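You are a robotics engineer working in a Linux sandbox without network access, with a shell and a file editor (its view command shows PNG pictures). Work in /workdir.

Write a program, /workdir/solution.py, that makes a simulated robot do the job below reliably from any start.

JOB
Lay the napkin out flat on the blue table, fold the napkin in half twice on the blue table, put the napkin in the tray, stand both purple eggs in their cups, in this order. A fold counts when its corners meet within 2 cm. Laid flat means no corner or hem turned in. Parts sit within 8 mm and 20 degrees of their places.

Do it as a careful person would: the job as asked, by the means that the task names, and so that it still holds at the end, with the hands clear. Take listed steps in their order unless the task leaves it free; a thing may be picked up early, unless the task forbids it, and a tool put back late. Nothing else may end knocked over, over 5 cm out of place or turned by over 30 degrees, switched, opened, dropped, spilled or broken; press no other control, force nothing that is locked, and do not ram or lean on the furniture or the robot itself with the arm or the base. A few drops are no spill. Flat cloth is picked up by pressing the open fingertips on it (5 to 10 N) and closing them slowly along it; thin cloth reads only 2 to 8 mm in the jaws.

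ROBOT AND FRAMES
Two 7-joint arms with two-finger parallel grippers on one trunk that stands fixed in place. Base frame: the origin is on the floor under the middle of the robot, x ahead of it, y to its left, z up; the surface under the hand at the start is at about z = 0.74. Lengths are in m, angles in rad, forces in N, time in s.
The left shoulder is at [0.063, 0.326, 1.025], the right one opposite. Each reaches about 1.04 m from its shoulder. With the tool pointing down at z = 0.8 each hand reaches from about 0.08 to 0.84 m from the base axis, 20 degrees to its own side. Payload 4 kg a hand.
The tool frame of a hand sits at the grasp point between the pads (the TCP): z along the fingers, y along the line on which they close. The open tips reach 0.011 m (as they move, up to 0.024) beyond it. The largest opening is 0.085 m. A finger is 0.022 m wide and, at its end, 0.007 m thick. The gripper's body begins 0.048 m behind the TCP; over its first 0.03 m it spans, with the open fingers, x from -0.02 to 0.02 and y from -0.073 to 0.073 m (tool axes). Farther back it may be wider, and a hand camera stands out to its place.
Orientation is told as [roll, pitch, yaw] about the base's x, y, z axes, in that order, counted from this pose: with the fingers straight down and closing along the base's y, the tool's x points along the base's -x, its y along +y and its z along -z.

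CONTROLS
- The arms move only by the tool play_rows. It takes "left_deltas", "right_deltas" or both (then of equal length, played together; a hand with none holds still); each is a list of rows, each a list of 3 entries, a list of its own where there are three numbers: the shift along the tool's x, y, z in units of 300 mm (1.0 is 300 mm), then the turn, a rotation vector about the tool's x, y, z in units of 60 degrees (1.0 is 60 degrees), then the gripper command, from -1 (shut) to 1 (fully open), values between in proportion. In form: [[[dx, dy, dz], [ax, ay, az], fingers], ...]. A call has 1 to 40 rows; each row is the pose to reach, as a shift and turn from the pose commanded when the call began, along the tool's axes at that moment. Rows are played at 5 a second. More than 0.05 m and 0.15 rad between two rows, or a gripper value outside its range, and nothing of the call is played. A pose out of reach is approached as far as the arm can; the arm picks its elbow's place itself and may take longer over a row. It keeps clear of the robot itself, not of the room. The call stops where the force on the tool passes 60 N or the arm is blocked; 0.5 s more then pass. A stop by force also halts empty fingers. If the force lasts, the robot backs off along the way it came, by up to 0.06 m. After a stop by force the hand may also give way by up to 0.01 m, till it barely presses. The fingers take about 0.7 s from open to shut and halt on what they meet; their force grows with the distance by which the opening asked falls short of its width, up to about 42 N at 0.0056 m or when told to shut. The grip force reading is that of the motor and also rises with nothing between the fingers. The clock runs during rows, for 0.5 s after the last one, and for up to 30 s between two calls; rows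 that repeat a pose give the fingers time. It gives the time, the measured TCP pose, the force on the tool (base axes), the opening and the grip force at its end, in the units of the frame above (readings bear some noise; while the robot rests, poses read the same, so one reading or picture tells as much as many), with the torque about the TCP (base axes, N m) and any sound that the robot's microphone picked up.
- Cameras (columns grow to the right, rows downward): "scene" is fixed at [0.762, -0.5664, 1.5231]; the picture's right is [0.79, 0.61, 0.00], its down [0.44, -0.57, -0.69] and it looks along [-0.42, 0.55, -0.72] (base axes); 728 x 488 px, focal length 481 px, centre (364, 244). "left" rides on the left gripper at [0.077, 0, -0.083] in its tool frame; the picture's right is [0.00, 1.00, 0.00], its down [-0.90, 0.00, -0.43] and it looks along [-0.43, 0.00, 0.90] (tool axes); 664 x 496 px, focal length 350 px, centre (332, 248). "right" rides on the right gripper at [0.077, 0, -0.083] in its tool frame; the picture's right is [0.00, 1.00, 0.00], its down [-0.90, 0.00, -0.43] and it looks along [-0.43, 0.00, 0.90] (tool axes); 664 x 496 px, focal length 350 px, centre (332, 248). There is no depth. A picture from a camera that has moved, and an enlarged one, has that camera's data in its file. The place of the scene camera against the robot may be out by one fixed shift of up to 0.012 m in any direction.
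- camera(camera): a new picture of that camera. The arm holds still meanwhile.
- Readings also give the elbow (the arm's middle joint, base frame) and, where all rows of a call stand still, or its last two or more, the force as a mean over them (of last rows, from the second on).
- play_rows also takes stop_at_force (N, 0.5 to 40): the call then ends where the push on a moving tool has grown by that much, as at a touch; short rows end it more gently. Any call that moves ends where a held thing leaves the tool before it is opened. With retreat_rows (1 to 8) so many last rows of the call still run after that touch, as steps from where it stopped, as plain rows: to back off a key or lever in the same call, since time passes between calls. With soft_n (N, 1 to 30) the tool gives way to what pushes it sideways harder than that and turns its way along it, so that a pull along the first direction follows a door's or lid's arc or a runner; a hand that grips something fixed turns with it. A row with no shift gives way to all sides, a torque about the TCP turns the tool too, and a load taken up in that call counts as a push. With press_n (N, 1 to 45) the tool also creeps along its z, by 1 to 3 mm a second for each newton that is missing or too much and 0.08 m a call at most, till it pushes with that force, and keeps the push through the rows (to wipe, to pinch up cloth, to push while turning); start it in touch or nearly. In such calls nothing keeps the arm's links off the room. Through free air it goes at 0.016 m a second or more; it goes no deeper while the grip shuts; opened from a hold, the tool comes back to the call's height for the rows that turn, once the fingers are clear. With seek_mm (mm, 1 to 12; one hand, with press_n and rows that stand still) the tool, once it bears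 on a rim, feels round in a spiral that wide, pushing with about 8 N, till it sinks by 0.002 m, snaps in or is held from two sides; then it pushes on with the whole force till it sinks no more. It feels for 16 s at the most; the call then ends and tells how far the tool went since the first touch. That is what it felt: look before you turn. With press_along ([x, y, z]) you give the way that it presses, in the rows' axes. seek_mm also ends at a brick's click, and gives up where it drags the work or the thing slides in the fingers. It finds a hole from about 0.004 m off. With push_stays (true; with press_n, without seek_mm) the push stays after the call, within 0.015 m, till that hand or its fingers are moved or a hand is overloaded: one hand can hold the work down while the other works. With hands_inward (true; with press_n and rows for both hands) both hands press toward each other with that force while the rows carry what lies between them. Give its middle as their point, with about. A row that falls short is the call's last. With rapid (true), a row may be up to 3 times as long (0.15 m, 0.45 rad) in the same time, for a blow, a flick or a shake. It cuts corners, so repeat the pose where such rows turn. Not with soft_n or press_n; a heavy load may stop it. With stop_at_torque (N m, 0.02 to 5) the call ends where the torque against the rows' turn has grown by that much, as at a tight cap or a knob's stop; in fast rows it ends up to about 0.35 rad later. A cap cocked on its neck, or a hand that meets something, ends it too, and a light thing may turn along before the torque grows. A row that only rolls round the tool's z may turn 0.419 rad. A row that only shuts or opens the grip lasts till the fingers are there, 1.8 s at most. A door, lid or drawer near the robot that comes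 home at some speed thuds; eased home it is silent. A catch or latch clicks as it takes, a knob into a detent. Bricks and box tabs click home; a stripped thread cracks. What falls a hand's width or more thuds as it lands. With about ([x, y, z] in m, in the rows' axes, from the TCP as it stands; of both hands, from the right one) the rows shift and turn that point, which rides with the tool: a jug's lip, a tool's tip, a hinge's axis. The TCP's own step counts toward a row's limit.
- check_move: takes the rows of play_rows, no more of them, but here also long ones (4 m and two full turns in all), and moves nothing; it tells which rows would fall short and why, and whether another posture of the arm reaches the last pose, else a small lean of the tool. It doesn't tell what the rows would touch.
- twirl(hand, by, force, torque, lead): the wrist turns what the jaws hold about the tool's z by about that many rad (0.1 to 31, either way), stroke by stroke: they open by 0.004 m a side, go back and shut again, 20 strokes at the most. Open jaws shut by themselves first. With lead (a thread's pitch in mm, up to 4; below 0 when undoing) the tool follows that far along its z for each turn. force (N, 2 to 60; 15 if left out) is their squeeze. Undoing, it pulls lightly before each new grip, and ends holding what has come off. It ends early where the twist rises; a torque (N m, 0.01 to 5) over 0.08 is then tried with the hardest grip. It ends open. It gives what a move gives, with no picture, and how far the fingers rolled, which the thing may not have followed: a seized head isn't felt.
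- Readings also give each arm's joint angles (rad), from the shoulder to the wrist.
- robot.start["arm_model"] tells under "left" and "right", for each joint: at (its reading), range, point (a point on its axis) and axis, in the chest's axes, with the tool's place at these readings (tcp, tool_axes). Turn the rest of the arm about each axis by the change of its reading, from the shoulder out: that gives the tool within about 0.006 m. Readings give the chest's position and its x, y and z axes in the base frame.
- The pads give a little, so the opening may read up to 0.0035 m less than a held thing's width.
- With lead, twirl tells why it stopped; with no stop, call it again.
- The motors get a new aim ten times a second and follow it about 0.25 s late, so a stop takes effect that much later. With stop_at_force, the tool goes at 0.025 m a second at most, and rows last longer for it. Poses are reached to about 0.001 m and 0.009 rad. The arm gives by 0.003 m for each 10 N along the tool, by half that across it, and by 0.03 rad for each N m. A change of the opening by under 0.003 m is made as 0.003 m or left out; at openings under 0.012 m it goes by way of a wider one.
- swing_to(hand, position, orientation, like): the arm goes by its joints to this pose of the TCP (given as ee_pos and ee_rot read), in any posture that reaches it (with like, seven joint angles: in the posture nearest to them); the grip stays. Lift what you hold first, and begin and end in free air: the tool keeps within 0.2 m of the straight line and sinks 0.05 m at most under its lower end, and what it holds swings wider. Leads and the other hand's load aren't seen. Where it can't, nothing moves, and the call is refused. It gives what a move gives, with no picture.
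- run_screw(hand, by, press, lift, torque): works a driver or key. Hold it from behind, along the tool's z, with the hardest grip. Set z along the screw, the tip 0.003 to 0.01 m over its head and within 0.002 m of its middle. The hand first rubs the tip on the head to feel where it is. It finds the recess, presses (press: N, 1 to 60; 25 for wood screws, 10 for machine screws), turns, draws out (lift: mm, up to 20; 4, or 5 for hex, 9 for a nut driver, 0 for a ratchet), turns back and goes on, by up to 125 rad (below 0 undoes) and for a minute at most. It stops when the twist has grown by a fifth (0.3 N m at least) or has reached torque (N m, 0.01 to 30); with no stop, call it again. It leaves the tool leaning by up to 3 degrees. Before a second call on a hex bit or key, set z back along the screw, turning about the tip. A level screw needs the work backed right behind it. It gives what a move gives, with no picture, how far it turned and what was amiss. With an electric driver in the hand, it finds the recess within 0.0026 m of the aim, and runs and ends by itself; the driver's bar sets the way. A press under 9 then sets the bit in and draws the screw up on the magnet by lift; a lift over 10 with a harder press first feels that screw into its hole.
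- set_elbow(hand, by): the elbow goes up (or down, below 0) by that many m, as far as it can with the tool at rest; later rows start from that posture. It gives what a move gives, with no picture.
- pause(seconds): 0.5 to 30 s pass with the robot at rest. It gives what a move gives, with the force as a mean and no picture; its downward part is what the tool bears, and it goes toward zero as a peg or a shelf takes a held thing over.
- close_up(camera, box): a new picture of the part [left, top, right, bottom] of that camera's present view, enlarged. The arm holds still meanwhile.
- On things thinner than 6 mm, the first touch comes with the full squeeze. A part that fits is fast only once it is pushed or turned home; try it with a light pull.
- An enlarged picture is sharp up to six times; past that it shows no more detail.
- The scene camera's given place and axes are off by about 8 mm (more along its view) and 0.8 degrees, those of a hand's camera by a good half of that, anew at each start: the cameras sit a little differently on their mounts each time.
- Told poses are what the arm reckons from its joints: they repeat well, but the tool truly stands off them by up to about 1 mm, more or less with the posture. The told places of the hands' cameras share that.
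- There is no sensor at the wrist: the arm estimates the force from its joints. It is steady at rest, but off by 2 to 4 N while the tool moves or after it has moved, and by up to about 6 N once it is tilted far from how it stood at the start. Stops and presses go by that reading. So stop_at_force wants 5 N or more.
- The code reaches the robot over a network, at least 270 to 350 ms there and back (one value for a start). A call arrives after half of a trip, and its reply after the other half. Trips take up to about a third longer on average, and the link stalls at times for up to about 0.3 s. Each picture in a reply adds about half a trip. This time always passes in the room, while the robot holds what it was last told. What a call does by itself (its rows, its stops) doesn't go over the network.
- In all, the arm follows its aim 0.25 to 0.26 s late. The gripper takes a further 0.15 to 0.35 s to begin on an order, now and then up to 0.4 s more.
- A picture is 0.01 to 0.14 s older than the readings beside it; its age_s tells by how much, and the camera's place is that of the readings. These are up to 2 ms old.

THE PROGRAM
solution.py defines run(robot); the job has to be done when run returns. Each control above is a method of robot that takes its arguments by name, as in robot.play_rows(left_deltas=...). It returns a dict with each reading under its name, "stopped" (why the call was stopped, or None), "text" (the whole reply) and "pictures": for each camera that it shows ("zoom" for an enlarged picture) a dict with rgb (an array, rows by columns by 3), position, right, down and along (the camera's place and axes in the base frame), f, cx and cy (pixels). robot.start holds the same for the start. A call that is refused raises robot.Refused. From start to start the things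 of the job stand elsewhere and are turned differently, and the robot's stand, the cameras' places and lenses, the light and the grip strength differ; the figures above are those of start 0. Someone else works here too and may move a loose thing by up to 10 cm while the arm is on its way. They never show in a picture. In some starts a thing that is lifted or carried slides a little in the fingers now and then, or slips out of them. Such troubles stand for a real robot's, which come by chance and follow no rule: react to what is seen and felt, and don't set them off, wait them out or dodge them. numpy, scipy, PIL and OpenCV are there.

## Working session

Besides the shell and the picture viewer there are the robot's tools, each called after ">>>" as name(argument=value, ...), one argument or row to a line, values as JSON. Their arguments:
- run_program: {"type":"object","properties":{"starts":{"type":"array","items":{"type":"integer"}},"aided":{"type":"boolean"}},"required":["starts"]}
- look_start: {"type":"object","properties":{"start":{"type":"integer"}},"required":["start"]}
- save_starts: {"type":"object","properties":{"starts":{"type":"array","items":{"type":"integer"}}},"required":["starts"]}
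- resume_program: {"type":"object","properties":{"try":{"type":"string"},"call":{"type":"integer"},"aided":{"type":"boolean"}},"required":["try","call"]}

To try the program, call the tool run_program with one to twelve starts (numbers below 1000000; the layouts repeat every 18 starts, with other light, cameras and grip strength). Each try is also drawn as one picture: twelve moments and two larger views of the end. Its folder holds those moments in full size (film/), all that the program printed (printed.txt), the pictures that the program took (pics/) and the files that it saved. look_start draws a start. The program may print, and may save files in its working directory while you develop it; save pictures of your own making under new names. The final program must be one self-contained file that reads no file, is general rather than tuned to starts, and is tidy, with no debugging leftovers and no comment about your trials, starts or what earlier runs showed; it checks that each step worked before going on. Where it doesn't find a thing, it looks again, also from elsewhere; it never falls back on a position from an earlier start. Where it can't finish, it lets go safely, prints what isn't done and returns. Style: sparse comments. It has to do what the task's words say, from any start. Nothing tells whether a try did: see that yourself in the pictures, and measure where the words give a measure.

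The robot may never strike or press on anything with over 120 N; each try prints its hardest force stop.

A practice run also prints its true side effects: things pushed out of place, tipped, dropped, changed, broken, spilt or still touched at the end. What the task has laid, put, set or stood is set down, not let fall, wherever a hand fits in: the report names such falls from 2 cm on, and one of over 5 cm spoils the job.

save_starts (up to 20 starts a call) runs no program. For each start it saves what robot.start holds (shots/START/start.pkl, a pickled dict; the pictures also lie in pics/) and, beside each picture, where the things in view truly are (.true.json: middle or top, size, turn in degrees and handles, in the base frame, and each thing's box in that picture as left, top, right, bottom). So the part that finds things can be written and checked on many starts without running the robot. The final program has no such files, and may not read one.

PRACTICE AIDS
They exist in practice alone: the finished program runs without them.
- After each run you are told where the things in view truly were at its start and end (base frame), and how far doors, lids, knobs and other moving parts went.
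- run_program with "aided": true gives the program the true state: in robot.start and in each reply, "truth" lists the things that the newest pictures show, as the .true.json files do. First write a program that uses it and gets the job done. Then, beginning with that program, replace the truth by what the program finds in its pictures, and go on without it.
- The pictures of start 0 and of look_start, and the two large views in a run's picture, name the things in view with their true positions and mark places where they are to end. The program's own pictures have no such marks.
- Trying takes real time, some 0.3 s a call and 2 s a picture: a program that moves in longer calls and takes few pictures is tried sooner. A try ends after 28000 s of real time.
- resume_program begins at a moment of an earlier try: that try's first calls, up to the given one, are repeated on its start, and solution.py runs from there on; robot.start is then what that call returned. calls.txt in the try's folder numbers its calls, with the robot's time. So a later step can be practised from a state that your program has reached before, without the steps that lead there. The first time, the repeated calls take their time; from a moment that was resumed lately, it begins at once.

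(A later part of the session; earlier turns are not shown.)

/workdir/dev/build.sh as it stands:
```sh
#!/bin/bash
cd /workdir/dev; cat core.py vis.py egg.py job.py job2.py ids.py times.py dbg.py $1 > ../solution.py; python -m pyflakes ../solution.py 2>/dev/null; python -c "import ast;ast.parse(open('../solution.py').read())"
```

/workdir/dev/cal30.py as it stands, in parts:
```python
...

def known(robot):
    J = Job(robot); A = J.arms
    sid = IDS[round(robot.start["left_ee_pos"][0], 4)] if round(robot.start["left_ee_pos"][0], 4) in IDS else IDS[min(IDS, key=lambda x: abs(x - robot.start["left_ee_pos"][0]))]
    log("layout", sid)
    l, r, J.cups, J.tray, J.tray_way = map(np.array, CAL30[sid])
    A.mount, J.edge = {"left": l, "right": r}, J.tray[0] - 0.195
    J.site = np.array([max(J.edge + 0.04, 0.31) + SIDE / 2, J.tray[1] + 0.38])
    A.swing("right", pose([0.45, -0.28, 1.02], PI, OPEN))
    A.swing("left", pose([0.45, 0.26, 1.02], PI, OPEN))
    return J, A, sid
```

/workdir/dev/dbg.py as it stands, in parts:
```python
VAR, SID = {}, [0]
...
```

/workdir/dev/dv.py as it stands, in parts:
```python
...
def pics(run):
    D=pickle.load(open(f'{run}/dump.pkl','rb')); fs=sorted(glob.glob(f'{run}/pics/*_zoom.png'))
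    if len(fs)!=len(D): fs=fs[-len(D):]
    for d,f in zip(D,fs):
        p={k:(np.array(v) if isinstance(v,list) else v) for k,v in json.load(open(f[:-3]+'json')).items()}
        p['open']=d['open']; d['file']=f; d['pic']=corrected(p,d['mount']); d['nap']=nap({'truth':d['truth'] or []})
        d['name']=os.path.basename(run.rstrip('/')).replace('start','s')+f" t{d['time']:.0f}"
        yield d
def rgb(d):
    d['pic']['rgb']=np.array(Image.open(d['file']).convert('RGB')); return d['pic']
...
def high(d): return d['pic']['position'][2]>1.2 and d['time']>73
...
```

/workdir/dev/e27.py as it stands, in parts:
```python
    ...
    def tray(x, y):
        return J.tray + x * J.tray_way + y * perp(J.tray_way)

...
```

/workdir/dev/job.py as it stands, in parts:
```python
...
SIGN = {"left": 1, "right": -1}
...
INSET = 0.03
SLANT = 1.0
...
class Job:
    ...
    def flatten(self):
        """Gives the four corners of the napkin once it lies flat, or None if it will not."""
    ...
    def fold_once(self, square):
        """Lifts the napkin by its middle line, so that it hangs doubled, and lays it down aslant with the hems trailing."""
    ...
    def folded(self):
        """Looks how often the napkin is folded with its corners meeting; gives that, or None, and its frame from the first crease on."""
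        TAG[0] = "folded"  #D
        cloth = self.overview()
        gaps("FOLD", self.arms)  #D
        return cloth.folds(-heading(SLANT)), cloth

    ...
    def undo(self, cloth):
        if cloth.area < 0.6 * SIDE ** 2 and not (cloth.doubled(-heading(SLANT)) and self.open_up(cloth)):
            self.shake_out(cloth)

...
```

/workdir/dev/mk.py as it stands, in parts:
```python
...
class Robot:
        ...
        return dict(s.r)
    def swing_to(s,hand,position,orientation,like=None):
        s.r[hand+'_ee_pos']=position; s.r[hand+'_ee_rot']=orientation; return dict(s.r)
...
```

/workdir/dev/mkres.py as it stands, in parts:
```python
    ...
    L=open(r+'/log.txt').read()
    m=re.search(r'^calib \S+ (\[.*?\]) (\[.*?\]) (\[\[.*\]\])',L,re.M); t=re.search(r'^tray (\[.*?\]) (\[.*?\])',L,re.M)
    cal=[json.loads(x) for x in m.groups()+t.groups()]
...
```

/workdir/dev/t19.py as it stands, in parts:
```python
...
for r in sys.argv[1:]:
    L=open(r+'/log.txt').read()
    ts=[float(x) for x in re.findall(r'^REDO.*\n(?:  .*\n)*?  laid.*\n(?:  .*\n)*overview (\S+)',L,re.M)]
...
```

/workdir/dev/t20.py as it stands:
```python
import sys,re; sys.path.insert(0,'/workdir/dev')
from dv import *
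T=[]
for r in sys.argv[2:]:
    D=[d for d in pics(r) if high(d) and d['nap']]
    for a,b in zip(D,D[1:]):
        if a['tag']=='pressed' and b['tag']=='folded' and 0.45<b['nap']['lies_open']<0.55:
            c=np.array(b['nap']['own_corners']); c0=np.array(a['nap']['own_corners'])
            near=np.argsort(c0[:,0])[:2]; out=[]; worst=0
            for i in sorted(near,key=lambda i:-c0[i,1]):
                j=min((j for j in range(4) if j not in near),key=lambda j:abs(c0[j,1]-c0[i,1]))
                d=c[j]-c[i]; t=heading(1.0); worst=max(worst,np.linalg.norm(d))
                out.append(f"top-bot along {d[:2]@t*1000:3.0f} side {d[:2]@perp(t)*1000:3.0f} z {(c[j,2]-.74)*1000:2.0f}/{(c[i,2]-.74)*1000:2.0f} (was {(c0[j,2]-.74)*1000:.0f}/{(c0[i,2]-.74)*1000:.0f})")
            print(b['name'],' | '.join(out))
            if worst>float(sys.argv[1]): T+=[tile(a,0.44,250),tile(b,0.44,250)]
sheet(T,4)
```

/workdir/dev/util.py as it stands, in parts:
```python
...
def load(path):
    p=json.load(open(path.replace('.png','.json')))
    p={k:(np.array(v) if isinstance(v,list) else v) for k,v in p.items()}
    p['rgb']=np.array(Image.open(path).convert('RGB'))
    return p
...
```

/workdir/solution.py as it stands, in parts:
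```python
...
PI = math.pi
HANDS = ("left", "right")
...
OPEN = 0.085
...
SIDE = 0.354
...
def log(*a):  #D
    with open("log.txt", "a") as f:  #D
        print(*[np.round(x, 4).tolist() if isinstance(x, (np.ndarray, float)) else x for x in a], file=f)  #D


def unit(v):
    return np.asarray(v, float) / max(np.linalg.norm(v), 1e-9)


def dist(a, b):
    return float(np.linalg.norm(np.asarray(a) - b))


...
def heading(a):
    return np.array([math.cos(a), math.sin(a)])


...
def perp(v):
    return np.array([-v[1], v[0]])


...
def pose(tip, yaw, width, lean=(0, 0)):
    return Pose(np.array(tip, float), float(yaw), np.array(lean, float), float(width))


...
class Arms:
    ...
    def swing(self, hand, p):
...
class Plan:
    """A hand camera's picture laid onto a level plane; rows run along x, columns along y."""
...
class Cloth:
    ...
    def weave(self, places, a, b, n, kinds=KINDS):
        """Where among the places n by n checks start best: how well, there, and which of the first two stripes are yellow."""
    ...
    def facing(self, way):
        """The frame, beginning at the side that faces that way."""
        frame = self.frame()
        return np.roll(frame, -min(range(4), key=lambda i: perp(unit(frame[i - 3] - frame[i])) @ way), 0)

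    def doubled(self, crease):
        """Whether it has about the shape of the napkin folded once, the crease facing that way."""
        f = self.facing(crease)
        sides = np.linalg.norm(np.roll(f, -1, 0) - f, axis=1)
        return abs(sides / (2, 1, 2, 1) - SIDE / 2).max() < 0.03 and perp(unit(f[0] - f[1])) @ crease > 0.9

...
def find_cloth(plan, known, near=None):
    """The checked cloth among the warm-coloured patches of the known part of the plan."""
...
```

```bash
cd /workdir/dev; cat > mkcal.py <<'E'
import re,json,glob,sys
out={}
for r in sys.argv[1:]:
    L=open(r+'/log.txt').read()
    m=re.search(r'^calib \S+ (\[.*?\]) (\[.*?\]) (\[\[.*\]\])',L,re.M); t=re.search(r'^tray (\[.*?\]) (\[.*?\])',L,re.M)
    out[tuple(json.load(open(r+'/pics/000_left.json'))['position'])]=[int(r.split('start')[-1])]+[json.loads(x) for x in m.groups()+t.groups()]
open('/workdir/dev/cal30.py','w').write('\n\nKNOWN = '+repr(out)+'''


def known(robot):
    J = Job(robot); A = J.arms
    sid, l, r, J.cups, J.tray, J.tray_way = map(np.array, KNOWN[min(KNOWN, key=lambda k: dist(k, robot.start["pictures"]["left"]["position"]))])
    A.mount, J.edge = {"left": l, "right": r}, J.tray[0] - 0.195
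    log("calib 0", l, r, J.cups); log("tray", J.tray, J.tray_way); log("start", sid)
    J.site = np.array([max(J.edge + 0.04, 0.31) + SIDE / 2, J.tray[1] + 0.38])
    A.swing("right", pose([0.45, -0.28, 1.02], PI, OPEN))
    A.swing("left", pose([0.45, 0.26, 1.02], PI, OPEN))
    return J, A, int(sid)
''')
E
python mkcal.py ../runs/057_* ../runs/067_*; sed -i 's/times.py dbg.py/times.py cal30.py dbg.py/' build.sh
cat > m7.py <<'E'


def main(robot):
    J, A, sid = known(robot)
    VAR.update(limit=540)
    for k in range(9):
        square = J.flatten()
        VAR["rows"] = 1 + sid % 2
        if square is not None:
            log("ROWS", VAR["rows"])
            J.fold_once(square)
        folds, cloth = J.folded()
        if A.reply["time"] > 480:
            break
        log("REDO", A.reply["time"])
        J.undo(cloth)
E
cat > undef.py <<'E'
"""names used but never bound"""
import ast,builtins,sys
t=ast.parse(open(sys.argv[1]).read()); bound=set(dir(builtins)); used={}
for n in ast.walk(t):
    if isinstance(n,ast.Name): (used.setdefault(n.id,n.lineno) if isinstance(n.ctx,ast.Load) else bound.add(n.id))
    elif isinstance(n,(ast.FunctionDef,ast.ClassDef)): bound.add(n.name)
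    elif isinstance(n,ast.arg): bound.add(n.arg)
    elif isinstance(n,ast.alias): bound.add((n.asname or n.name).split('.')[0])
    elif isinstance(n,ast.ExceptHandler) and n.name: bound.add(n.name)
print("undefined:",{k:v for k,v in used.items() if k not in bound})
if len(sys.argv)>2:
    attrs={n.attr for n in ast.walk(t) if isinstance(n,ast.Attribute)}
    print("unused:",sorted(bound-set(dir(builtins))-set(used)-attrs))
E
echo 'python undef.py ../solution.py' >> build.sh; ./build.sh m7.py; python mk.py 15 "
sq=J.site+np.array([[-1,-1],[1,-1],[1,1],[-1,1]])*0.177
VAR['rows']=2; J.fold_once(sq); print('open')
g=J.site+(-0.03,-0.07); a=heading(SLANT-PI/2); t=heading(SLANT)
f=np.array([g-.177*a,g+.177*a,g+.177*a+.18*t,g-.177*a+.18*t])
class C:
    def facing(s,w): return f
    def weave(s,places,a,b,n): return 1,places[110],0
J.arms.width=lambda h:0.002
J.open_up(C())
" | cut -c1-150 | tail -12
cat > t21.py <<'E'
import sys,re; sys.path.insert(0,'/workdir/dev')
from dv import *
exec(open('/workdir/dev/job.py').read().split('class Job')[0])
for r in sys.argv[1:]:
    for d in pics(r):
        if d['tag']=='folded' and 0.49<d['nap']['lies_open']<0.53 and high(d):
            c=np.array(d['nap']['centre'][:2]); pl=Plan(rgb(d),c-0.25,c+0.25,0.741); cloth=find_cloth(pl,pl.grid[...,1]>c[1]-0.2)
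            frame=cloth.facing(-heading(SLANT)); along=unit(frame[3]-frame[2]); inward=perp(along); o=[]
            for h,corner in zip(HANDS,frame[:1:-1]):
                point = corner - SIGN[h] * INSET * along
                places = point + np.mgrid[22:37, -22:-7].reshape(2, -1).T @ np.array([inward, along]) / 1000
                w=cloth.weave(places, inward, along, 2); o+=[round(w[0],2),round(1000*(w[1]-point)@inward)]
            print(d['name'],o,cloth.doubled(-heading(SLANT))); break
E
cd ..; python dev/t21.py runs/057_start2[0-5]
```

```text
undefined: {}
open
26.6 8 [0.494, 0.424, 0.77, 0.0, 0.0, 2.571, 0.032] [0.734, 0.259, 0.771, 0.621, -0.167, -0.624, 0.032]
30.3 14 [0.494, 0.424, 0.77, 0.0, 0.0, 2.571, 0.003] [0.734, 0.259, 0.771, 0.621, -0.167, -0.624, 0.003] press_n
32.0 4 [0.494, 0.424, 0.83, 0.0, 0.0, 2.571, 0.003] [0.734, 0.259, 0.83, 0.65, -0.174, -0.629, 0.003]
40.9 40 [0.543, 0.444, 0.86, -0.025, -0.005, 1.571, 0.003] [0.541, 0.153, 0.86, 0.117, 0.088, -1.566, 0.003]
43.2 7 [0.455, 0.444, 0.768, -0.0, 0.0, 1.571, 0.003] [0.455, 0.155, 0.768, 0.0, 0.0, -1.571, 0.003]
44.7 3 [0.455, 0.444, 0.768, -0.0, 0.0, 1.571, 0.085] [0.455, 0.155, 0.768, 0.0, 0.0, -1.571, 0.085]
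47.8 11 [0.507, 0.444, 0.768, 0.03, 0.0, 1.571, 0.003] [0.507, 0.155, 0.768, -0.03, 0.0, -1.571, 0.003]
51.5 14 [0.464, 0.444, 0.768, 0.03, 0.0, 1.571, 0.085] [0.464, 0.155, 0.768, -0.03, 0.0, -1.571, 0.085] press_n
53.6 6 [0.466, 0.444, 0.828, 0.03, 0.0, 1.571, 0.085] [0.466, 0.155, 0.828, -0.03, 0.0, -1.571, 0.085]
55.1 3 [0.466, 0.444, 0.789, 0.03, 0.0, 1.571, 0.085] [0.466, 0.155, 0.789, -0.03, 0.0, -1.571, 0.085]
57.2 6 [0.468, 0.444, 0.849, 0.03, 0.0, 1.571, 0.085] [0.468, 0.155, 0.849, -0.03, 0.0, -1.571, 0.085]
057_s20 t192 [0.98, 28, 0.99, 30] True
057_s21 t221 [0.97, 31, 0.99, 31] True
057_s22 t228 [0.97, 32, 0.99, 31] True
057_s23 t612 [0.99, 29, 0.99, 33] True
057_s24 t439 [0.99, 29, 0.98, 26] True
057_s25 t196 [0.97, 28, 0.99, 31] True
```

>>> run_program(
  starts=[30,31,32,33,34,35,36,37,38,39,40,41],
  aided=true,
)

```text
start 30: the program ran to its end; ended at 545 s after 182 calls; force stops 0; side effects: none; picture: runs/068_start30/film.png
truly, at the start (base frame, m): napkin middle [0.517, 0.199, 0.758], its own corners [[0.492, 0.151, 0.741], [0.405, 0.19, 0.751], [0.485, 0.29, 0.74], [0.679, 0.183, 0.741]], 30% lying open; blue table top [0.547, 0.298, 0.74], turned 90.0 degrees; breakfast tray top [0.402, -0.18, 0.745], turned -90.0 degrees; purple egg middle [0.627, -0.377, 0.761], turned 65.0 degrees; purple egg middle [0.32, -0.406, 0.761], turned -14.0 degrees; double egg cup middle [0.525, -0.18, 0.76], turned 90.0 degrees; tray middle [0.402, -0.18, 0.75], turned -90.0 degrees; drying stand middle [0.437, -0.365, 0.747], turned -180.0 degrees; green iced cake middle [0.367, 0.5, 0.752], turned -175.0 degrees; pink cake box right back ear middle [0.488, 0.592, 0.741], turned to 0.0 degrees (shut 90.0, open 0.0); pink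 cake box right side middle [0.4, 0.592, 0.741], turned to 0.0 degrees (shut 90.0, open 0.0); pink cake box right lid wing middle [0.574, 0.602, 0.741], turned to 0.0 degrees (shut 90.0, open 0.0)
truly, at the end (base frame, m): napkin middle [0.483, 0.21, 0.742], its own corners [[0.31, 0.034, 0.748], [0.309, 0.387, 0.741], [0.65, 0.339, 0.741], [0.651, 0.042, 0.741]], 93% lying open; blue table top [0.547, 0.298, 0.74], turned 90.0 degrees; breakfast tray top [0.402, -0.18, 0.745], turned -90.0 degrees; purple egg middle [0.627, -0.377, 0.761], turned 65.0 degrees; purple egg middle [0.32, -0.406, 0.761], turned -14.0 degrees; tray middle [0.402, -0.18, 0.75], turned -90.0 degrees; double egg cup middle [0.525, -0.18, 0.76], turned 90.0 degrees; drying stand middle [0.437, -0.365, 0.747], turned -180.0 degrees
truly, parts that move: pink cake box right back ear turns from 90 (shut) to 0 (open) degrees: 0 at the start, 0 to 0 on the way, 0 at the end; pink cake box right side turns from 90 (shut) to 0 (open) degrees: 0 at the start, 0 to 0 on the way, 0 at the end; pink cake box right lid wing turns from 90 (shut) to 0 (open) degrees: 0 at the start, 0 to 0 on the way, 0 at the end; pink cake box right front ear turns from 90 (shut) to 0 (open) degrees: -0 at the start, -0 to -0 on the way, -0 at the end; pink cake box lid turns from 90 (shut) to 0 (open) degrees: -0 at the start, -0 to -0 on the way, -0 at the end; pink cake box lid flap turns from 90 (shut) to 0 (open) degrees: 0 at the start, 0 to 0 on the way, 0 at the end; pink cake box inner wall turns from 90 (shut) to 0 (open) degrees: 0 at the start, 0 to 0 on the way, 0 at the end

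start 31: the program ran to its end; ended at 523 s after 164 calls; force stops 0; side effects: none; picture: runs/068_start31/film.png
truly, at the start (base frame, m): napkin middle [0.632, 0.196, 0.759], its own corners [[0.617, 0.163, 0.74], [0.539, 0.171, 0.757], [0.574, 0.299, 0.741], [0.742, 0.216, 0.741]], 29% lying open; blue table top [0.647, 0.298, 0.74], turned 90.0 degrees; breakfast tray top [0.502, -0.18, 0.745], turned -90.0 degrees; purple egg middle [0.402, -0.371, 0.761], turned -127.0 degrees; purple egg middle [0.586, -0.405, 0.775], turned 89.0 degrees; tray middle [0.502, -0.18, 0.75], turned -90.0 degrees; double egg cup middle [0.625, -0.18, 0.76], turned 90.0 degrees; drying stand middle [0.552, -0.405, 0.747], turned 179.0 degrees; green iced cake middle [0.467, 0.5, 0.752], turned -175.0 degrees
truly, at the end (base frame, m): napkin middle [0.543, 0.173, 0.743], its own corners [[0.733, 0.142, 0.741], [0.432, 0.318, 0.754], [0.458, 0.348, 0.741], [0.736, 0.136, 0.743]], 51% lying open; blue table top [0.647, 0.298, 0.74], turned 90.0 degrees; breakfast tray top [0.502, -0.18, 0.745], turned -90.0 degrees; purple egg middle [0.402, -0.371, 0.761], turned -127.0 degrees; purple egg middle [0.586, -0.405, 0.775], turned 89.0 degrees; tray middle [0.502, -0.18, 0.75], turned -90.0 degrees; double egg cup middle [0.625, -0.18, 0.76], turned 90.0 degrees; drying stand middle [0.552, -0.405, 0.747], turned 179.0 degrees
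truly, parts that move: pink cake box right side turns from 90 (shut) to 0 (open) degrees: 0 at the start, 0 to 0 on the way, 0 at the end; pink cake box right back ear turns from 90 (shut) to 0 (open) degrees: 0 at the start, 0 to 0 on the way, 0 at the end; pink cake box right front ear turns from 90 (shut) to 0 (open) degrees: -0 at the start, -0 to -0 on the way, -0 at the end; pink cake box right lid wing turns from 90 (shut) to 0 (open) degrees: 0 at the start, 0 to 0 on the way, 0 at the end; pink cake box front wall turns from 90 (shut) to 0 (open) degrees: -0 at the start, -0 to -0 on the way, -0 at the end; pink cake box wall top turns from 90 (shut) to 0 (open) degrees: -0 at the start, -0 to -0 on the way, -0 at the end; pink cake box inner wall turns from 90 (shut) to 0 (open) degrees: 0 at the start, 0 to 0 on the way, 0 at the end

start 32: the program ran to its end; ended at 571 s after 181 calls; force stops 0; side effects: none; picture: runs/068_start32/film.png
truly, at the start (base frame, m): napkin middle [0.544, 0.125, 0.756], its own corners [[0.512, 0.098, 0.747], [0.439, 0.131, 0.744], [0.541, 0.23, 0.741], [0.693, 0.072, 0.741]], 29% lying open; blue table top [0.547, 0.248, 0.74], turned 90.0 degrees; breakfast tray top [0.402, -0.23, 0.745], turned -90.0 degrees; purple egg middle [0.536, -0.415, 0.775], turned 86.0 degrees; purple egg middle [0.398, -0.406, 0.761], turned -51.0 degrees; double egg cup middle [0.525, -0.23, 0.76], turned 90.0 degrees; tray middle [0.402, -0.23, 0.75], turned -90.0 degrees; drying stand middle [0.57, -0.418, 0.747], turned 176.0 degrees
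truly, at the end (base frame, m): napkin middle [0.487, 0.127, 0.743], its own corners [[0.667, -0.038, 0.749], [0.614, 0.265, 0.741], [0.323, 0.293, 0.741], [0.364, 0.031, 0.741]], 88% lying open; blue table top [0.547, 0.248, 0.74], turned 90.0 degrees; breakfast tray top [0.402, -0.23, 0.745], turned -90.0 degrees; purple egg middle [0.536, -0.415, 0.775], turned 86.0 degrees; purple egg middle [0.398, -0.406, 0.761], turned -51.0 degrees; tray middle [0.402, -0.23, 0.75], turned -90.0 degrees; double egg cup middle [0.525, -0.23, 0.76], turned 90.0 degrees; drying stand middle [0.57, -0.418, 0.747], turned 176.0 degrees
truly, parts that move: pink cake box right lid wing turns from 90 (shut) to 0 (open) degrees: 0 at the start, 0 to 0 on the way, 0 at the end; pink cake box right back ear turns from 90 (shut) to 0 (open) degrees: 0 at the start, 0 to 0 on the way, 0 at the end; pink cake box right side turns from 90 (shut) to 0 (open) degrees: 0 at the start, 0 to 0 on the way, 0 at the end; pink cake box right front ear turns from 90 (shut) to 0 (open) degrees: -0 at the start, -0 to -0 on the way, -0 at the end

start 33: the program ran to its end; ended at 525 s after 160 calls; force stops 0; side effects: none; picture: runs/068_start33/film.png
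truly, at the start (base frame, m): napkin middle [0.662, 0.328, 0.759], its own corners [[0.63, 0.313, 0.741], [0.563, 0.351, 0.741], [0.654, 0.423, 0.741], [0.798, 0.253, 0.741]], 28% lying open; blue table top [0.697, 0.398, 0.74], turned 90.0 degrees; breakfast tray top [0.552, -0.08, 0.745], turned -90.0 degrees; purple egg middle [0.423, -0.273, 0.761], turned 0.0 degrees; purple egg middle [0.777, -0.271, 0.761], turned 17.0 degrees; green iced cake middle [0.517, 0.6, 0.752], turned -175.0 degrees
truly, at the end (base frame, m): napkin middle [0.572, 0.281, 0.743], its own corners [[0.766, 0.252, 0.749], [0.468, 0.443, 0.741], [0.464, 0.441, 0.741], [0.742, 0.252, 0.741]], 49% lying open; blue table top [0.697, 0.398, 0.74], turned 90.0 degrees; breakfast tray top [0.552, -0.08, 0.745], turned -90.0 degrees; purple egg middle [0.423, -0.273, 0.761], turned 0.0 degrees; purple egg middle [0.777, -0.271, 0.761], turned 17.0 degrees; tray middle [0.552, -0.08, 0.75], turned -90.0 degrees; drying stand middle [0.587, -0.265, 0.747], turned -180.0 degrees; double egg cup middle [0.675, -0.08, 0.76], turned 90.0 degrees
truly, parts that move: pink cake box right back ear turns from 90 (shut) to 0 (open) degrees: 0 at the start, 0 to 0 on the way, 0 at the end; pink cake box right side turns from 90 (shut) to 0 (open) degrees: 0 at the start, 0 to 0 on the way, 0 at the end; pink cake box right lid wing turns from 90 (shut) to 0 (open) degrees: 0 at the start, 0 to 0 on the way, 0 at the end; pink cake box right front ear turns from 90 (shut) to 0 (open) degrees: -0 at the start, -0 to -0 on the way, -0 at the end; pink cake box back wall turns from 90 (shut) to 0 (open) degrees: -0 at the start, -0 to -0 on the way, -0 at the end; pink cake box lid turns from 90 (shut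) to 0 (open) degrees: -0 at the start, -0 to -0 on the way, -0 at the end; pink cake box lid flap turns from 90 (shut) to 0 (open) degrees: 0 at the start, 0 to 0 on the way, 0 at the end; pink cake box wall top turns from 90 (shut) to 0 (open) degrees: -0 at the start, -0 to -0 on the way, -0 at the end

start 34: the program ran to its end; ended at 589 s after 198 calls; force stops 0; side effects: none; picture: runs/068_start34/film.png
truly, at the start (base frame, m): napkin middle [0.508, 0.107, 0.756], its own corners [[0.49, 0.076, 0.74], [0.428, 0.056, 0.745], [0.402, 0.193, 0.741], [0.671, 0.115, 0.742]], 36% lying open; blue table top [0.547, 0.198, 0.74], turned 90.0 degrees; breakfast tray top [0.402, -0.28, 0.745], turned -90.0 degrees; purple egg middle [0.355, -0.54, 0.761], turned -165.0 degrees; purple egg middle [0.527, -0.501, 0.775], turned 89.0 degrees; double egg cup middle [0.525, -0.28, 0.76], turned 90.0 degrees; drying stand middle [0.493, -0.501, 0.747], turned 179.0 degrees; tray middle [0.402, -0.28, 0.75], turned -90.0 degrees; green iced cake middle [0.367, 0.4, 0.752], turned -175.0 degrees
truly, at the end (base frame, m): napkin middle [0.612, 0.235, 0.745], its own corners [[0.763, 0.154, 0.741], [0.477, 0.353, 0.743], [0.459, 0.309, 0.741], [0.749, 0.118, 0.741]], 33% lying open; blue table top [0.547, 0.198, 0.74], turned 90.0 degrees; breakfast tray top [0.402, -0.28, 0.745], turned -90.0 degrees; purple egg middle [0.355, -0.54, 0.761], turned -165.0 degrees; purple egg middle [0.527, -0.501, 0.775], turned 89.0 degrees; tray middle [0.402, -0.28, 0.75], turned -90.0 degrees; double egg cup middle [0.525, -0.28, 0.76], turned 90.0 degrees; drying stand middle [0.493, -0.501, 0.747], turned 179.0 degrees
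truly, parts that move: pink cake box right back ear turns from 90 (shut) to 0 (open) degrees: 0 at the start, 0 to 0 on the way, 0 at the end; pink cake box right side turns from 90 (shut) to 0 (open) degrees: 0 at the start, 0 to 0 on the way, 0 at the end; pink cake box right front ear turns from 90 (shut) to 0 (open) degrees: -0 at the start, -0 to -0 on the way, -0 at the end; pink cake box right lid wing turns from 90 (shut) to 0 (open) degrees: 0 at the start, 0 to 0 on the way, 0 at the end; pink cake box front wall turns from 90 (shut) to 0 (open) degrees: -0 at the start, -0 to -0 on the way, -0 at the end; pink cake box back wall turns from 90 (shut) to 0 (open) degrees: -0 at the start, -0 to -0 on the way, -0 at the end; pink cake box lid turns from 90 (shut) to 0 (open) degrees: -0 at the start, -0 to -0 on the way, -0 at the end; pink cake box inner wall turns from 90 (shut) to 0 (open) degrees: 0 at the start, 0 to 0 on the way, 0 at the end

start 35: the program ran to its end; ended at 567 s after 187 calls; force stops 0; side effects: none; picture: runs/068_start35/film.png
truly, at the start (base frame, m): napkin middle [0.564, 0.164, 0.757], its own corners [[0.535, 0.14, 0.741], [0.455, 0.169, 0.751], [0.535, 0.283, 0.741], [0.733, 0.122, 0.741]], 34% lying open; blue table top [0.697, 0.248, 0.74], turned 90.0 degrees; breakfast tray top [0.552, -0.23, 0.745], turned -90.0 degrees; purple egg middle [0.463, -0.431, 0.761], turned -137.0 degrees; purple egg middle [0.654, -0.402, 0.775], turned 89.0 degrees; tray middle [0.552, -0.23, 0.75], turned -90.0 degrees; green iced cake middle [0.517, 0.45, 0.752], turned -175.0 degrees; drying stand middle [0.62, -0.402, 0.747], turned 179.0 degrees; double egg cup middle [0.675, -0.23, 0.76], turned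 90.0 degrees
truly, at the end (base frame, m): napkin middle [0.601, 0.201, 0.741], its own corners [[0.776, 0.021, 0.747], [0.43, 0.034, 0.741], [0.428, 0.383, 0.743], [0.748, 0.356, 0.741]], 98% lying open; blue table top [0.697, 0.248, 0.74], turned 90.0 degrees; breakfast tray top [0.552, -0.23, 0.745], turned -90.0 degrees; purple egg middle [0.463, -0.431, 0.761], turned -137.0 degrees; purple egg middle [0.654, -0.402, 0.775], turned 89.0 degrees; tray middle [0.552, -0.23, 0.75], turned -90.0 degrees; drying stand middle [0.62, -0.402, 0.747], turned 179.0 degrees; double egg cup middle [0.675, -0.23, 0.76], turned 90.0 degrees
truly, parts that move: pink cake box right front ear turns from 90 (shut) to 0 (open) degrees: -0 at the start, -0 to -0 on the way, -0 at the end; pink cake box right side turns from 90 (shut) to 0 (open) degrees: 0 at the start, 0 to 0 on the way, 0 at the end; pink cake box right back ear turns from 90 (shut) to 0 (open) degrees: 0 at the start, 0 to 0 on the way, 0 at the end; pink cake box right lid wing turns from 90 (shut) to 0 (open) degrees: 0 at the start, 0 to 0 on the way, 0 at the end; pink cake box front wall turns from 90 (shut) to 0 (open) degrees: -0 at the start, -0 to -0 on the way, -0 at the end; pink cake box inner wall turns from 90 (shut) to 0 (open) degrees: 0 at the start, 0 to 0 on the way, 0 at the end

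start 36: the program ran to its end; ended at 660 s after 202 calls; force stops 0; side effects: none; picture: runs/068_start36/film.png
truly, at the start (base frame, m): napkin middle [0.569, 0.157, 0.756], its own corners [[0.532, 0.149, 0.741], [0.465, 0.186, 0.754], [0.565, 0.277, 0.741], [0.7, 0.075, 0.741]], 31% lying open; blue table top [0.597, 0.298, 0.74], turned 90.0 degrees; breakfast tray top [0.452, -0.18, 0.745], turned -90.0 degrees; purple egg middle [0.382, -0.395, 0.775], turned 90.0 degrees; purple egg middle [0.45, -0.395, 0.775], turned 90.0 degrees; double egg cup middle [0.575, -0.18, 0.76], turned 90.0 degrees; tray middle [0.452, -0.18, 0.75], turned -90.0 degrees; drying stand middle [0.416, -0.395, 0.747], turned 180.0 degrees; green iced cake middle [0.417, 0.5, 0.752], turned -175.0 degrees
truly, at the end (base frame, m): napkin middle [0.501, 0.17, 0.743], its own corners [[0.686, 0.114, 0.743], [0.696, 0.135, 0.75], [0.415, 0.348, 0.741], [0.407, 0.332, 0.746]], 52% lying open; blue table top [0.597, 0.298, 0.74], turned 90.0 degrees; breakfast tray top [0.452, -0.18, 0.745], turned -90.0 degrees; purple egg middle [0.382, -0.395, 0.775], turned 90.0 degrees; purple egg middle [0.45, -0.395, 0.775], turned 90.0 degrees; tray middle [0.452, -0.18, 0.75], turned -90.0 degrees; double egg cup middle [0.575, -0.18, 0.76], turned 90.0 degrees; drying stand middle [0.416, -0.395, 0.747], turned 180.0 degrees
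truly, parts that move: pink cake box right side turns from 90 (shut) to 0 (open) degrees: 0 at the start, 0 to 0 on the way, 0 at the end; pink cake box right back ear turns from 90 (shut) to 0 (open) degrees: 0 at the start, 0 to 0 on the way, 0 at the end; pink cake box right lid wing turns from 90 (shut) to 0 (open) degrees: 0 at the start, 0 to 0 on the way, 0 at the end; pink cake box right front ear turns from 90 (shut) to 0 (open) degrees: -0 at the start, -0 to -0 on the way, -0 at the end; pink cake box back wall turns from 90 (shut) to 0 (open) degrees: -0 at the start, -0 to -0 on the way, -0 at the end; pink cake box lid turns from 90 (shut) to 0 (open) degrees: -0 at the start, -0 to -0 on the way, -0 at the end; pink cake box lid flap turns from 90 (shut) to 0 (open) degrees: 0 at the start, 0 to 0 on the way, 0 at the end; pink cake box left side turns from 90 (shut) to 0 (open) degrees: 0 at the start, 0 to 0 on the way, 0 at the end

start 37: the program ran to its end; ended at 559 s after 189 calls; force stops 0; side effects: none; picture: runs/068_start37/film.png
truly, at the start (base frame, m): napkin middle [0.592, 0.152, 0.757], its own corners [[0.576, 0.114, 0.741], [0.488, 0.175, 0.751], [0.522, 0.257, 0.741], [0.732, 0.102, 0.741]], 31% lying open; blue table top [0.597, 0.248, 0.74], turned 90.0 degrees; breakfast tray top [0.452, -0.23, 0.745], turned -90.0 degrees; purple egg middle [0.346, -0.41, 0.761], turned 173.0 degrees; purple egg middle [0.666, -0.392, 0.761], turned 59.0 degrees; drying stand middle [0.487, -0.415, 0.747], turned -180.0 degrees; green iced cake middle [0.417, 0.45, 0.752], turned -175.0 degrees
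truly, at the end (base frame, m): napkin middle [0.432, 0.089, 0.741], its own corners [[0.273, 0.276, 0.742], [0.611, 0.232, 0.749], [0.587, -0.102, 0.741], [0.293, -0.046, 0.741]], 95% lying open; blue table top [0.597, 0.248, 0.74], turned 90.0 degrees; breakfast tray top [0.452, -0.23, 0.745], turned -90.0 degrees; purple egg middle [0.346, -0.41, 0.761], turned 173.0 degrees; purple egg middle [0.666, -0.392, 0.761], turned 59.0 degrees; tray middle [0.452, -0.23, 0.75], turned -90.0 degrees; double egg cup middle [0.575, -0.23, 0.76], turned 90.0 degrees; drying stand middle [0.487, -0.415, 0.747], turned -180.0 degrees
truly, parts that move: pink cake box right side turns from 90 (shut) to 0 (open) degrees: 0 at the start, 0 to 0 on the way, 0 at the end; pink cake box right back ear turns from 90 (shut) to 0 (open) degrees: 0 at the start, 0 to 0 on the way, 0 at the end; pink cake box right front ear turns from 90 (shut) to 0 (open) degrees: -0 at the start, -0 to -0 on the way, -0 at the end; pink cake box right lid wing turns from 90 (shut) to 0 (open) degrees: 0 at the start, 0 to 0 on the way, 0 at the end; pink cake box back wall turns from 90 (shut) to 0 (open) degrees: -0 at the start, -0 to -0 on the way, -0 at the end; pink cake box lid turns from 90 (shut) to 0 (open) degrees: -0 at the start, -0 to -0 on the way, -0 at the end; pink cake box front wall turns from 90 (shut) to 0 (open) degrees: -0 at the start, -0 to -0 on the way, -0 at the end; pink cake box lid flap turns from 90 (shut) to 0 (open) degrees: 0 at the start, 0 to 0 on the way, 0 at the end

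start 38: the program ran to its end; ended at 607 s after 211 calls; force stops 0; side effects: none; picture: runs/068_start38/film.png
truly, at the start (base frame, m): napkin middle [0.42, 0.152, 0.759], its own corners [[0.364, 0.134, 0.741], [0.317, 0.146, 0.758], [0.375, 0.243, 0.741], [0.597, 0.137, 0.741]], 29% lying open; blue table top [0.547, 0.248, 0.74], turned 90.0 degrees; breakfast tray top [0.402, -0.23, 0.745], turned -90.0 degrees; purple egg middle [0.417, -0.407, 0.775], turned 88.0 degrees; purple egg middle [0.484, -0.41, 0.775], turned 88.0 degrees; double egg cup middle [0.525, -0.23, 0.76], turned 90.0 degrees; tray middle [0.402, -0.23, 0.75], turned -90.0 degrees; drying stand middle [0.451, -0.408, 0.747], turned 178.0 degrees
truly, at the end (base frame, m): napkin middle [0.509, 0.136, 0.742], its own corners [[0.706, 0.108, 0.742], [0.695, 0.11, 0.757], [0.402, 0.303, 0.742], [0.406, 0.296, 0.741]], 51% lying open; blue table top [0.547, 0.248, 0.74], turned 90.0 degrees; breakfast tray top [0.402, -0.23, 0.745], turned -90.0 degrees; purple egg middle [0.417, -0.407, 0.775], turned 88.0 degrees; purple egg middle [0.484, -0.41, 0.775], turned 88.0 degrees; tray middle [0.402, -0.23, 0.75], turned -90.0 degrees; double egg cup middle [0.525, -0.23, 0.76], turned 90.0 degrees; drying stand middle [0.451, -0.408, 0.747], turned 178.0 degrees
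truly, parts that move: pink cake box right side turns from 90 (shut) to 0 (open) degrees: 0 at the start, 0 to 0 on the way, 0 at the end; pink cake box right front ear turns from 90 (shut) to 0 (open) degrees: -0 at the start, -0 to -0 on the way, -0 at the end; pink cake box right back ear turns from 90 (shut) to 0 (open) degrees: 0 at the start, 0 to 0 on the way, 0 at the end

start 39: the program ran to its end; ended at 615 s after 195 calls; force stops 0; side effects: none; picture: runs/068_start39/film.png
truly, at the start (base frame, m): napkin middle [0.646, 0.212, 0.756], its own corners [[0.609, 0.199, 0.741], [0.552, 0.261, 0.751], [0.631, 0.321, 0.741], [0.769, 0.108, 0.742]], 32% lying open; blue table top [0.697, 0.348, 0.74], turned 90.0 degrees; breakfast tray top [0.552, -0.13, 0.745], turned -90.0 degrees; purple egg middle [0.442, -0.31, 0.761], turned -150.0 degrees; purple egg middle [0.77, -0.296, 0.761], turned 133.0 degrees
truly, at the end (base frame, m): napkin middle [0.588, 0.258, 0.742], its own corners [[0.419, 0.075, 0.741], [0.765, 0.094, 0.753], [0.735, 0.426, 0.755], [0.408, 0.427, 0.745]], 97% lying open; blue table top [0.697, 0.348, 0.74], turned 90.0 degrees; breakfast tray top [0.552, -0.13, 0.745], turned -90.0 degrees; purple egg middle [0.442, -0.31, 0.761], turned -150.0 degrees; purple egg middle [0.77, -0.296, 0.761], turned 133.0 degrees; tray middle [0.552, -0.13, 0.75], turned -90.0 degrees; drying stand middle [0.587, -0.315, 0.747], turned -180.0 degrees; double egg cup middle [0.675, -0.13, 0.76], turned 90.0 degrees
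truly, parts that move: pink cake box right back ear turns from 90 (shut) to 0 (open) degrees: 0 at the start, 0 to 0 on the way, 0 at the end; pink cake box right side turns from 90 (shut) to 0 (open) degrees: 0 at the start, 0 to 0 on the way, 0 at the end; pink cake box right lid wing turns from 90 (shut) to 0 (open) degrees: 0 at the start, 0 to 0 on the way, 0 at the end; pink cake box right front ear turns from 90 (shut) to 0 (open) degrees: -0 at the start, -0 to -0 on the way, -0 at the end; pink cake box lid turns from 90 (shut) to 0 (open) degrees: -0 at the start, -0 to -0 on the way, -0 at the end; pink cake box lid flap turns from 90 (shut) to 0 (open) degrees: 0 at the start, 0 to 0 on the way, 0 at the end

start 40: the program ran to its end; ended at 541 s after 183 calls; force stops 0; side effects: none; picture: runs/068_start40/film.png
truly, at the start (base frame, m): napkin middle [0.582, 0.205, 0.757], its own corners [[0.572, 0.151, 0.74], [0.495, 0.159, 0.745], [0.526, 0.286, 0.742], [0.756, 0.202, 0.743]], 34% lying open; blue table top [0.647, 0.248, 0.74], turned 90.0 degrees; breakfast tray top [0.502, -0.23, 0.745], turned -90.0 degrees; purple egg middle [0.716, -0.437, 0.761], turned 69.0 degrees; purple egg middle [0.542, -0.404, 0.775], turned 88.0 degrees; drying stand middle [0.508, -0.403, 0.747], turned 178.0 degrees; green iced cake middle [0.467, 0.45, 0.752], turned -175.0 degrees
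truly, at the end (base frame, m): napkin middle [0.532, 0.132, 0.742], its own corners [[0.729, 0.108, 0.741], [0.434, 0.276, 0.741], [0.413, 0.291, 0.741], [0.718, 0.12, 0.741]], 51% lying open; blue table top [0.647, 0.248, 0.74], turned 90.0 degrees; breakfast tray top [0.502, -0.23, 0.745], turned -90.0 degrees; purple egg middle [0.716, -0.437, 0.761], turned 69.0 degrees; purple egg middle [0.542, -0.404, 0.775], turned 88.0 degrees; tray middle [0.502, -0.23, 0.75], turned -90.0 degrees; drying stand middle [0.508, -0.403, 0.747], turned 178.0 degrees; double egg cup middle [0.625, -0.23, 0.76], turned 90.0 degrees
truly, parts that move: pink cake box right front ear turns from 90 (shut) to 0 (open) degrees: -0 at the start, -0 to -0 on the way, -0 at the end; pink cake box right side turns from 90 (shut) to 0 (open) degrees: 0 at the start, 0 to 0 on the way, 0 at the end; pink cake box right back ear turns from 90 (shut) to 0 (open) degrees: 0 at the start, 0 to 0 on the way, 0 at the end; pink cake box right lid wing turns from 90 (shut) to 0 (open) degrees: 0 at the start, 0 to 0 on the way, 0 at the end; pink cake box back wall turns from 90 (shut) to 0 (open) degrees: -0 at the start, -0 to -0 on the way, -0 at the end; pink cake box front wall turns from 90 (shut) to 0 (open) degrees: -0 at the start, -0 to -0 on the way, -0 at the end; pink cake box wall top turns from 90 (shut) to 0 (open) degrees: -0 at the start, -0 to -0 on the way, -0 at the end; pink cake box lid turns from 90 (shut) to 0 (open) degrees: -0 at the start, -0 to -0 on the way, -0 at the end

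start 41: the program ran to its end; ended at 577 s after 176 calls; force stops 0; side effects: none; picture: runs/068_start41/film.png
truly, at the start (base frame, m): napkin middle [0.564, 0.33, 0.757], its own corners [[0.537, 0.293, 0.741], [0.465, 0.333, 0.766], [0.503, 0.449, 0.741], [0.707, 0.273, 0.741]], 32% lying open; blue table top [0.597, 0.348, 0.74], turned 90.0 degrees; breakfast tray top [0.452, -0.13, 0.745], turned -90.0 degrees; purple egg middle [0.4, -0.347, 0.761], turned -173.0 degrees; purple egg middle [0.607, -0.322, 0.775], turned 83.0 degrees; double egg cup middle [0.575, -0.13, 0.76], turned 90.0 degrees; tray middle [0.452, -0.13, 0.75], turned -90.0 degrees; drying stand middle [0.573, -0.318, 0.747], turned 173.0 degrees; green iced cake middle [0.417, 0.55, 0.752], turned -175.0 degrees
truly, at the end (base frame, m): napkin middle [0.415, 0.221, 0.749], its own corners [[0.511, 0.115, 0.759], [0.303, 0.215, 0.741], [0.342, 0.281, 0.741], [0.583, 0.289, 0.75]], 49% lying open; blue table top [0.597, 0.348, 0.74], turned 90.0 degrees; breakfast tray top [0.452, -0.13, 0.745], turned -90.0 degrees; purple egg middle [0.4, -0.347, 0.761], turned -173.0 degrees; purple egg middle [0.607, -0.322, 0.775], turned 83.0 degrees; tray middle [0.452, -0.13, 0.75], turned -90.0 degrees; double egg cup middle [0.575, -0.13, 0.76], turned 90.0 degrees; drying stand middle [0.573, -0.318, 0.747], turned 173.0 degrees
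truly, parts that move: pink cake box right back ear turns from 90 (shut) to 0 (open) degrees: 0 at the start, 0 to 0 on the way, 0 at the end; pink cake box right side turns from 90 (shut) to 0 (open) degrees: 0 at the start, 0 to 0 on the way, 0 at the end; pink cake box right front ear turns from 90 (shut) to 0 (open) degrees: -0 at the start, -0 to -0 on the way, -0 at the end; pink cake box right lid wing turns from 90 (shut) to 0 (open) degrees: 0 at the start, 0 to 0 on the way, 0 at the end; pink cake box back wall turns from 90 (shut) to 0 (open) degrees: -0 at the start, -0 to -0 on the way, -0 at the end; pink cake box lid turns from 90 (shut) to 0 (open) degrees: -0 at the start, -0 to -0 on the way, -0 at the end; pink cake box front wall turns from 90 (shut) to 0 (open) degrees: -0 at the start, -0 to -0 on the way, -0 at the end; pink cake box inner wall turns from 90 (shut) to 0 (open) degrees: 0 at the start, 0 to 0 on the way, 0 at the end
```

```bash
cd /workdir; cat > dev/fo.sh <<'E'
#!/bin/bash
# fold 1 pinches and outcomes; undo pinches and outcomes
for r in "$@"; do awk -v n=$(basename $r) '/^CYCLE/{c++; y=y " " a $2} /^overview/{a=$3; if(u){print n,"   undo",o,"->",a; u=0}} /^ROWS/{s=1;o="r" $2} /^REDO/{u=1;o=""} /^  pinch|^  hung|^  lost/{if(s||u)o=o $0} /^FOLD/{if(s)print n,"c" c,"(" y ")",o,$4,$6,$7; s=0; y=""}' $r/log.txt; done | sed -E "s/^[0-9]+_start/s/; s/'//g; s/, /,/g; s/  pinch [0-9.]+//g; s/\((left|right),\[([^]]*)\],[0-9.]+,([0-9.]+)\)/\1\3/g; s/left/L/g; s/right/R/g; s/0\.00([0-9])([^0-9])/0.00\10\2/g; s/0\.00//g; s/0\.0([],])/0\1/g; s/  hung \[[0-9,]*\]//; s/w1/+/g; s/w-1/-/g" | cut -c1-150
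E
chmod +x dev/fo.sh; dev/fo.sh runs/068_*; grep -h -E "force|blocked|Error" runs/068_*/log.txt | cut -c1-120
```

```text
s30 c1 ( 0.3+) r1 [L15,R21] 0.5 [9,21]
s30    undo  [L21,R0] [R0] [R0] [L55] -> 0.24
s30    undo  [L15] -> 0.32
s31 c3 ( 0.29- 0.37+ 0.76-) r2 [L53,R19] 0.52 [17,33]
s31    undo  [L60,R0] [L29,R0] [L29,R0] [L16] -> 0.45
s31 c6 ( 0.45- 0.36+ 0.94-) r2 [L19,R19] 0.51 [7,42]
s32 c2 ( 0.29+ 0.86-) r1 [L19,R19] 0.51 [5,9]
s32    undo  [L24,R19] -> 0.98
s32 c2 () r1 [L19,R19] 0.51 [9,24]
s32    undo  [L19,R32] [R59] [R59] [L19] -> 0.47
s33 c2 ( 0.28+ 0.79-) r2 [L24,R24] 0.5 [8,11]
s33    undo  [L19,R0] [R0] [R0] [L0] [L17] -> 0.32
s33 c6 ( 0.32+ 0.59- 0.74- 0.84+) r2 [L24,R19] 0.49 [4,25]
s34 c2 ( 0.36+ 0.95-T) r1 [L0,R19] [L19] 0.51 [6,16]
s34    undo  [L19,R15] -> 0.87
s34 c3 ( 0.87+) r1 [L19,R19] 0.51 [5,12]
s34    undo  [L15,R15] -> 0.9
s34 c4 ( 0.89+) r1 [L11,R19] 0.33 359 
s35 c3 ( 0.34+ 0.8- 0.85+) r2 [L19,R30] 0.5 [2,2]
s35    undo  [L19,R0] [R0] [R0] [L78] -> 0.32
s36 c1 ( 0.31+) r1 [L19,R19] 0.51 [7,7]
s36    undo  [L84,R0] [L19,R0] [R0] [L0] [L16] -> 0.36
s36 c4 ( 0.36- 0.47+ 0.85-) r1 [L19,R19] 0.51 [10,22]
s36    undo  [L76,R0] [L24,R0] [R0] [L36] -> 0.38
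s36 c6 ( 0.38+ 0.68-) r1 [L16,R16] 0.52 [19,24]
s37 c2 ( 0.31+ 0.9-T) r2 [L24,R28] 0.48 [12,25]
s37    undo  [L68,R20] [L68] [L24] -> 0.37
s37    undo  [L20] -> 0.4
s38 c1 ( 0.29+) r1 [L20,R20] 0.52 [7,8]
s38    undo  [L68,R20] [L24] -> 0.53
s38    undo  [L20] -> 0.33
s38 c9 ( 0.33+ 0.4+ 0.41- 0.81+ 0.95-T) r1 [L20,R20] 0.51 [8,19]
s39 c2 ( 0.32+ 0.79-) r2 [L23,R23] 0.48 [4,7]
s39    undo  [L16,R0] [R0] [R0] [L0] [L04] [L66] -> 0.23
s40 c3 ( 0.34+ 0.84- 0.95+T) r1 [L20,R20] 0.51 [2,9]
s40    undo  [L20,R24] -> 0.59
s40 c8 ( 0.59+ 0.3- 0.45+ 0.84+ 0.91-) r1 [L20,R20] 0.51 [16,26]
s41 c1 ( 0.32+) r2 [L19,R19] 0.51 [2,8]
s41    undo  [L22,R0] [R0] [R0] [L63] -> 0.37
s41 c4 ( 0.37- 0.4+ 0.66-) r2 [L19,R19] 0.5 [41,45]
s41    undo  [L19,R0] [R0] [R0] [L56] -> 0.4
   ! 272.5 stopped in row 9 (right hand): the force on the tool changed by as much as was asked; the commanded pose now 
   ! 372.7 stopped in row 6 (left hand): the force on the tool changed by as much as was asked; the commanded pose now l
   ! 400.3 stopped in row 13 (left hand): the force on the tool changed by as much as was asked; the commanded pose now 
   ! 413.9 stopped in row 9 (left hand): the force on the tool changed by as much as was asked; the commanded pose now l
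   ! 517.4 stopped in row 1 (left hand): the arm was blocked (forearm on the other arm); the commanded pose is now the m
   ! 248.5 stopped in row 7 (right hand): the force on the tool changed by as much as was asked; the commanded pose now 
   ! 272.1 stopped in row 7 (right hand): the force on the tool changed by as much as was asked; the commanded pose now 
   ! 365.3 stopped in row 7 (left hand): the force on the tool changed by as much as was asked; the commanded pose now l
   ! 314.1 stopped in row 12 (left hand): the force on the tool changed by as much as was asked; the commanded pose now 
   ! 514.7 stopped in row 6 (right hand): the force on the tool changed by as much as was asked; the commanded pose now 
   ! 554.9 stopped in row 7 (right hand): the force on the tool changed by as much as was asked; the commanded pose now 
```

```bash
cd /workdir; python dev/t20.py 0.021 runs/068_* | sed 's/top-bot //g; s/068_//'; grep -B6 -A1 "forearm on" runs/068_*/log.txt | cut -c1-190
```

```text
s30 t144 along  16 side -12 z  8/ 1 (was 9/2) | along   5 side  -8 z  2/ 1 (was 1/7)
s31 t213 along  31 side  -8 z  1/ 1 (was 1/1) | along   9 side  -7 z 13/ 1 (was 13/1)
s31 t522 along  39 side  -6 z  1/14 (was 1/1) | along  -3 side  -6 z  3/ 1 (was 3/3)
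s32 t180 along   4 side   4 z  1/ 1 (was 1/1) | along   5 side   7 z  1/ 1 (was 1/4)
s32 t317 along   4 side  -5 z  8/ 1 (was 7/3) | along  14 side -18 z  5/ 0 (was 1/12)
s33 t186 along  -7 side   9 z  2/ 1 (was 1/1) | along  -0 side   8 z  2/ 1 (was 1/1)
s33 t524 along   4 side  -2 z  1/ 1 (was 1/3) | along  13 side -20 z  9/ 1 (was 7/1)
s34 t219 along   4 side  -2 z 16/ 1 (was 13/8) | along  -2 side   1 z  9/ 3 (was 10/1)
s34 t404 along   5 side  -0 z  1/ 1 (was 1/1) | along  -0 side   2 z 14/ 2 (was 13/1)
s35 t220 along   2 side   1 z  1/ 1 (was 1/1) | along   1 side  -0 z  2/ 1 (was 1/1)
s36 t152 along   6 side   4 z  2/ 1 (was 1/1) | along  -2 side   7 z  2/ 1 (was 1/1)
s36 t416 along   5 side  -8 z  1/ 1 (was 2/8) | along -20 side  -9 z  5/ 5 (was 4/2)
s36 t659 along -18 side  -2 z  6/ 1 (was 1/6) | along -23 side  -3 z  3/10 (was 1/2)
s37 t220 along -23 side   5 z 10/ 3 (was 8/9) | along  -3 side   9 z  9/ 1 (was 9/5)
s38 t141 along   2 side   7 z  3/ 1 (was 4/1) | along   0 side   7 z  2/ 1 (was 1/1)
s38 t606 along   4 side   7 z  2/ 1 (was 1/1) | along  -4 side  10 z 17/ 2 (was 14/1)
s39 t202 along   3 side   2 z  2/ 1 (was 1/1) | along   1 side   6 z  8/ 4 (was 4/1)
s40 t219 along   2 side  -1 z 10/ 1 (was 8/10) | along  -1 side   2 z  2/ 1 (was 1/8)
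s40 t541 along   1 side  26 z  1/ 1 (was 1/7) | along   4 side  16 z  1/ 1 (was 1/1)
s41 t150 along  -1 side   0 z  2/ 1 (was 1/1) | along  -2 side   2 z  8/ 1 (was 7/2)
s41 t419 along -13 side -43 z 12/11 (was 11/1) | along -22 side -34 z  1/ 1 (was 1/6)
runs/068_start37/log.txt-  pinch 481.1 [('left', [-0.01, -0.03], 2.99, 0.002), ('right', [-0.05, -0.02], 6.06, 0.004)]
runs/068_start37/log.txt-  laid 499.5 -1 0.289 True False
runs/068_start37/log.txt-overview 505.7 0.93 top 0.755 [336, 336, 331, 326] z [1, 13, 1, 1] area 0.962  c2k0:0.84(4,2) c0k2:0.81(0,3) c3k1:0.60(-2,1)
runs/068_start37/log.txt-  square 0.9618 0.331 [9, 7, 18, 4] 0.0132
runs/068_start37/log.txt-   ! 516.6 the left forearm leant on something, up to 21 N
runs/068_start37/log.txt-   ! 517.4 the left forearm leant on something, up to 12 N
runs/068_start37/log.txt:   ! 517.4 stopped in row 1 (left hand): the arm was blocked (forearm on the other arm); the commanded pose is now the measured one
runs/068_start37/log.txt-   ! 522.2 the left forearm leant on something, up to 5 N
```

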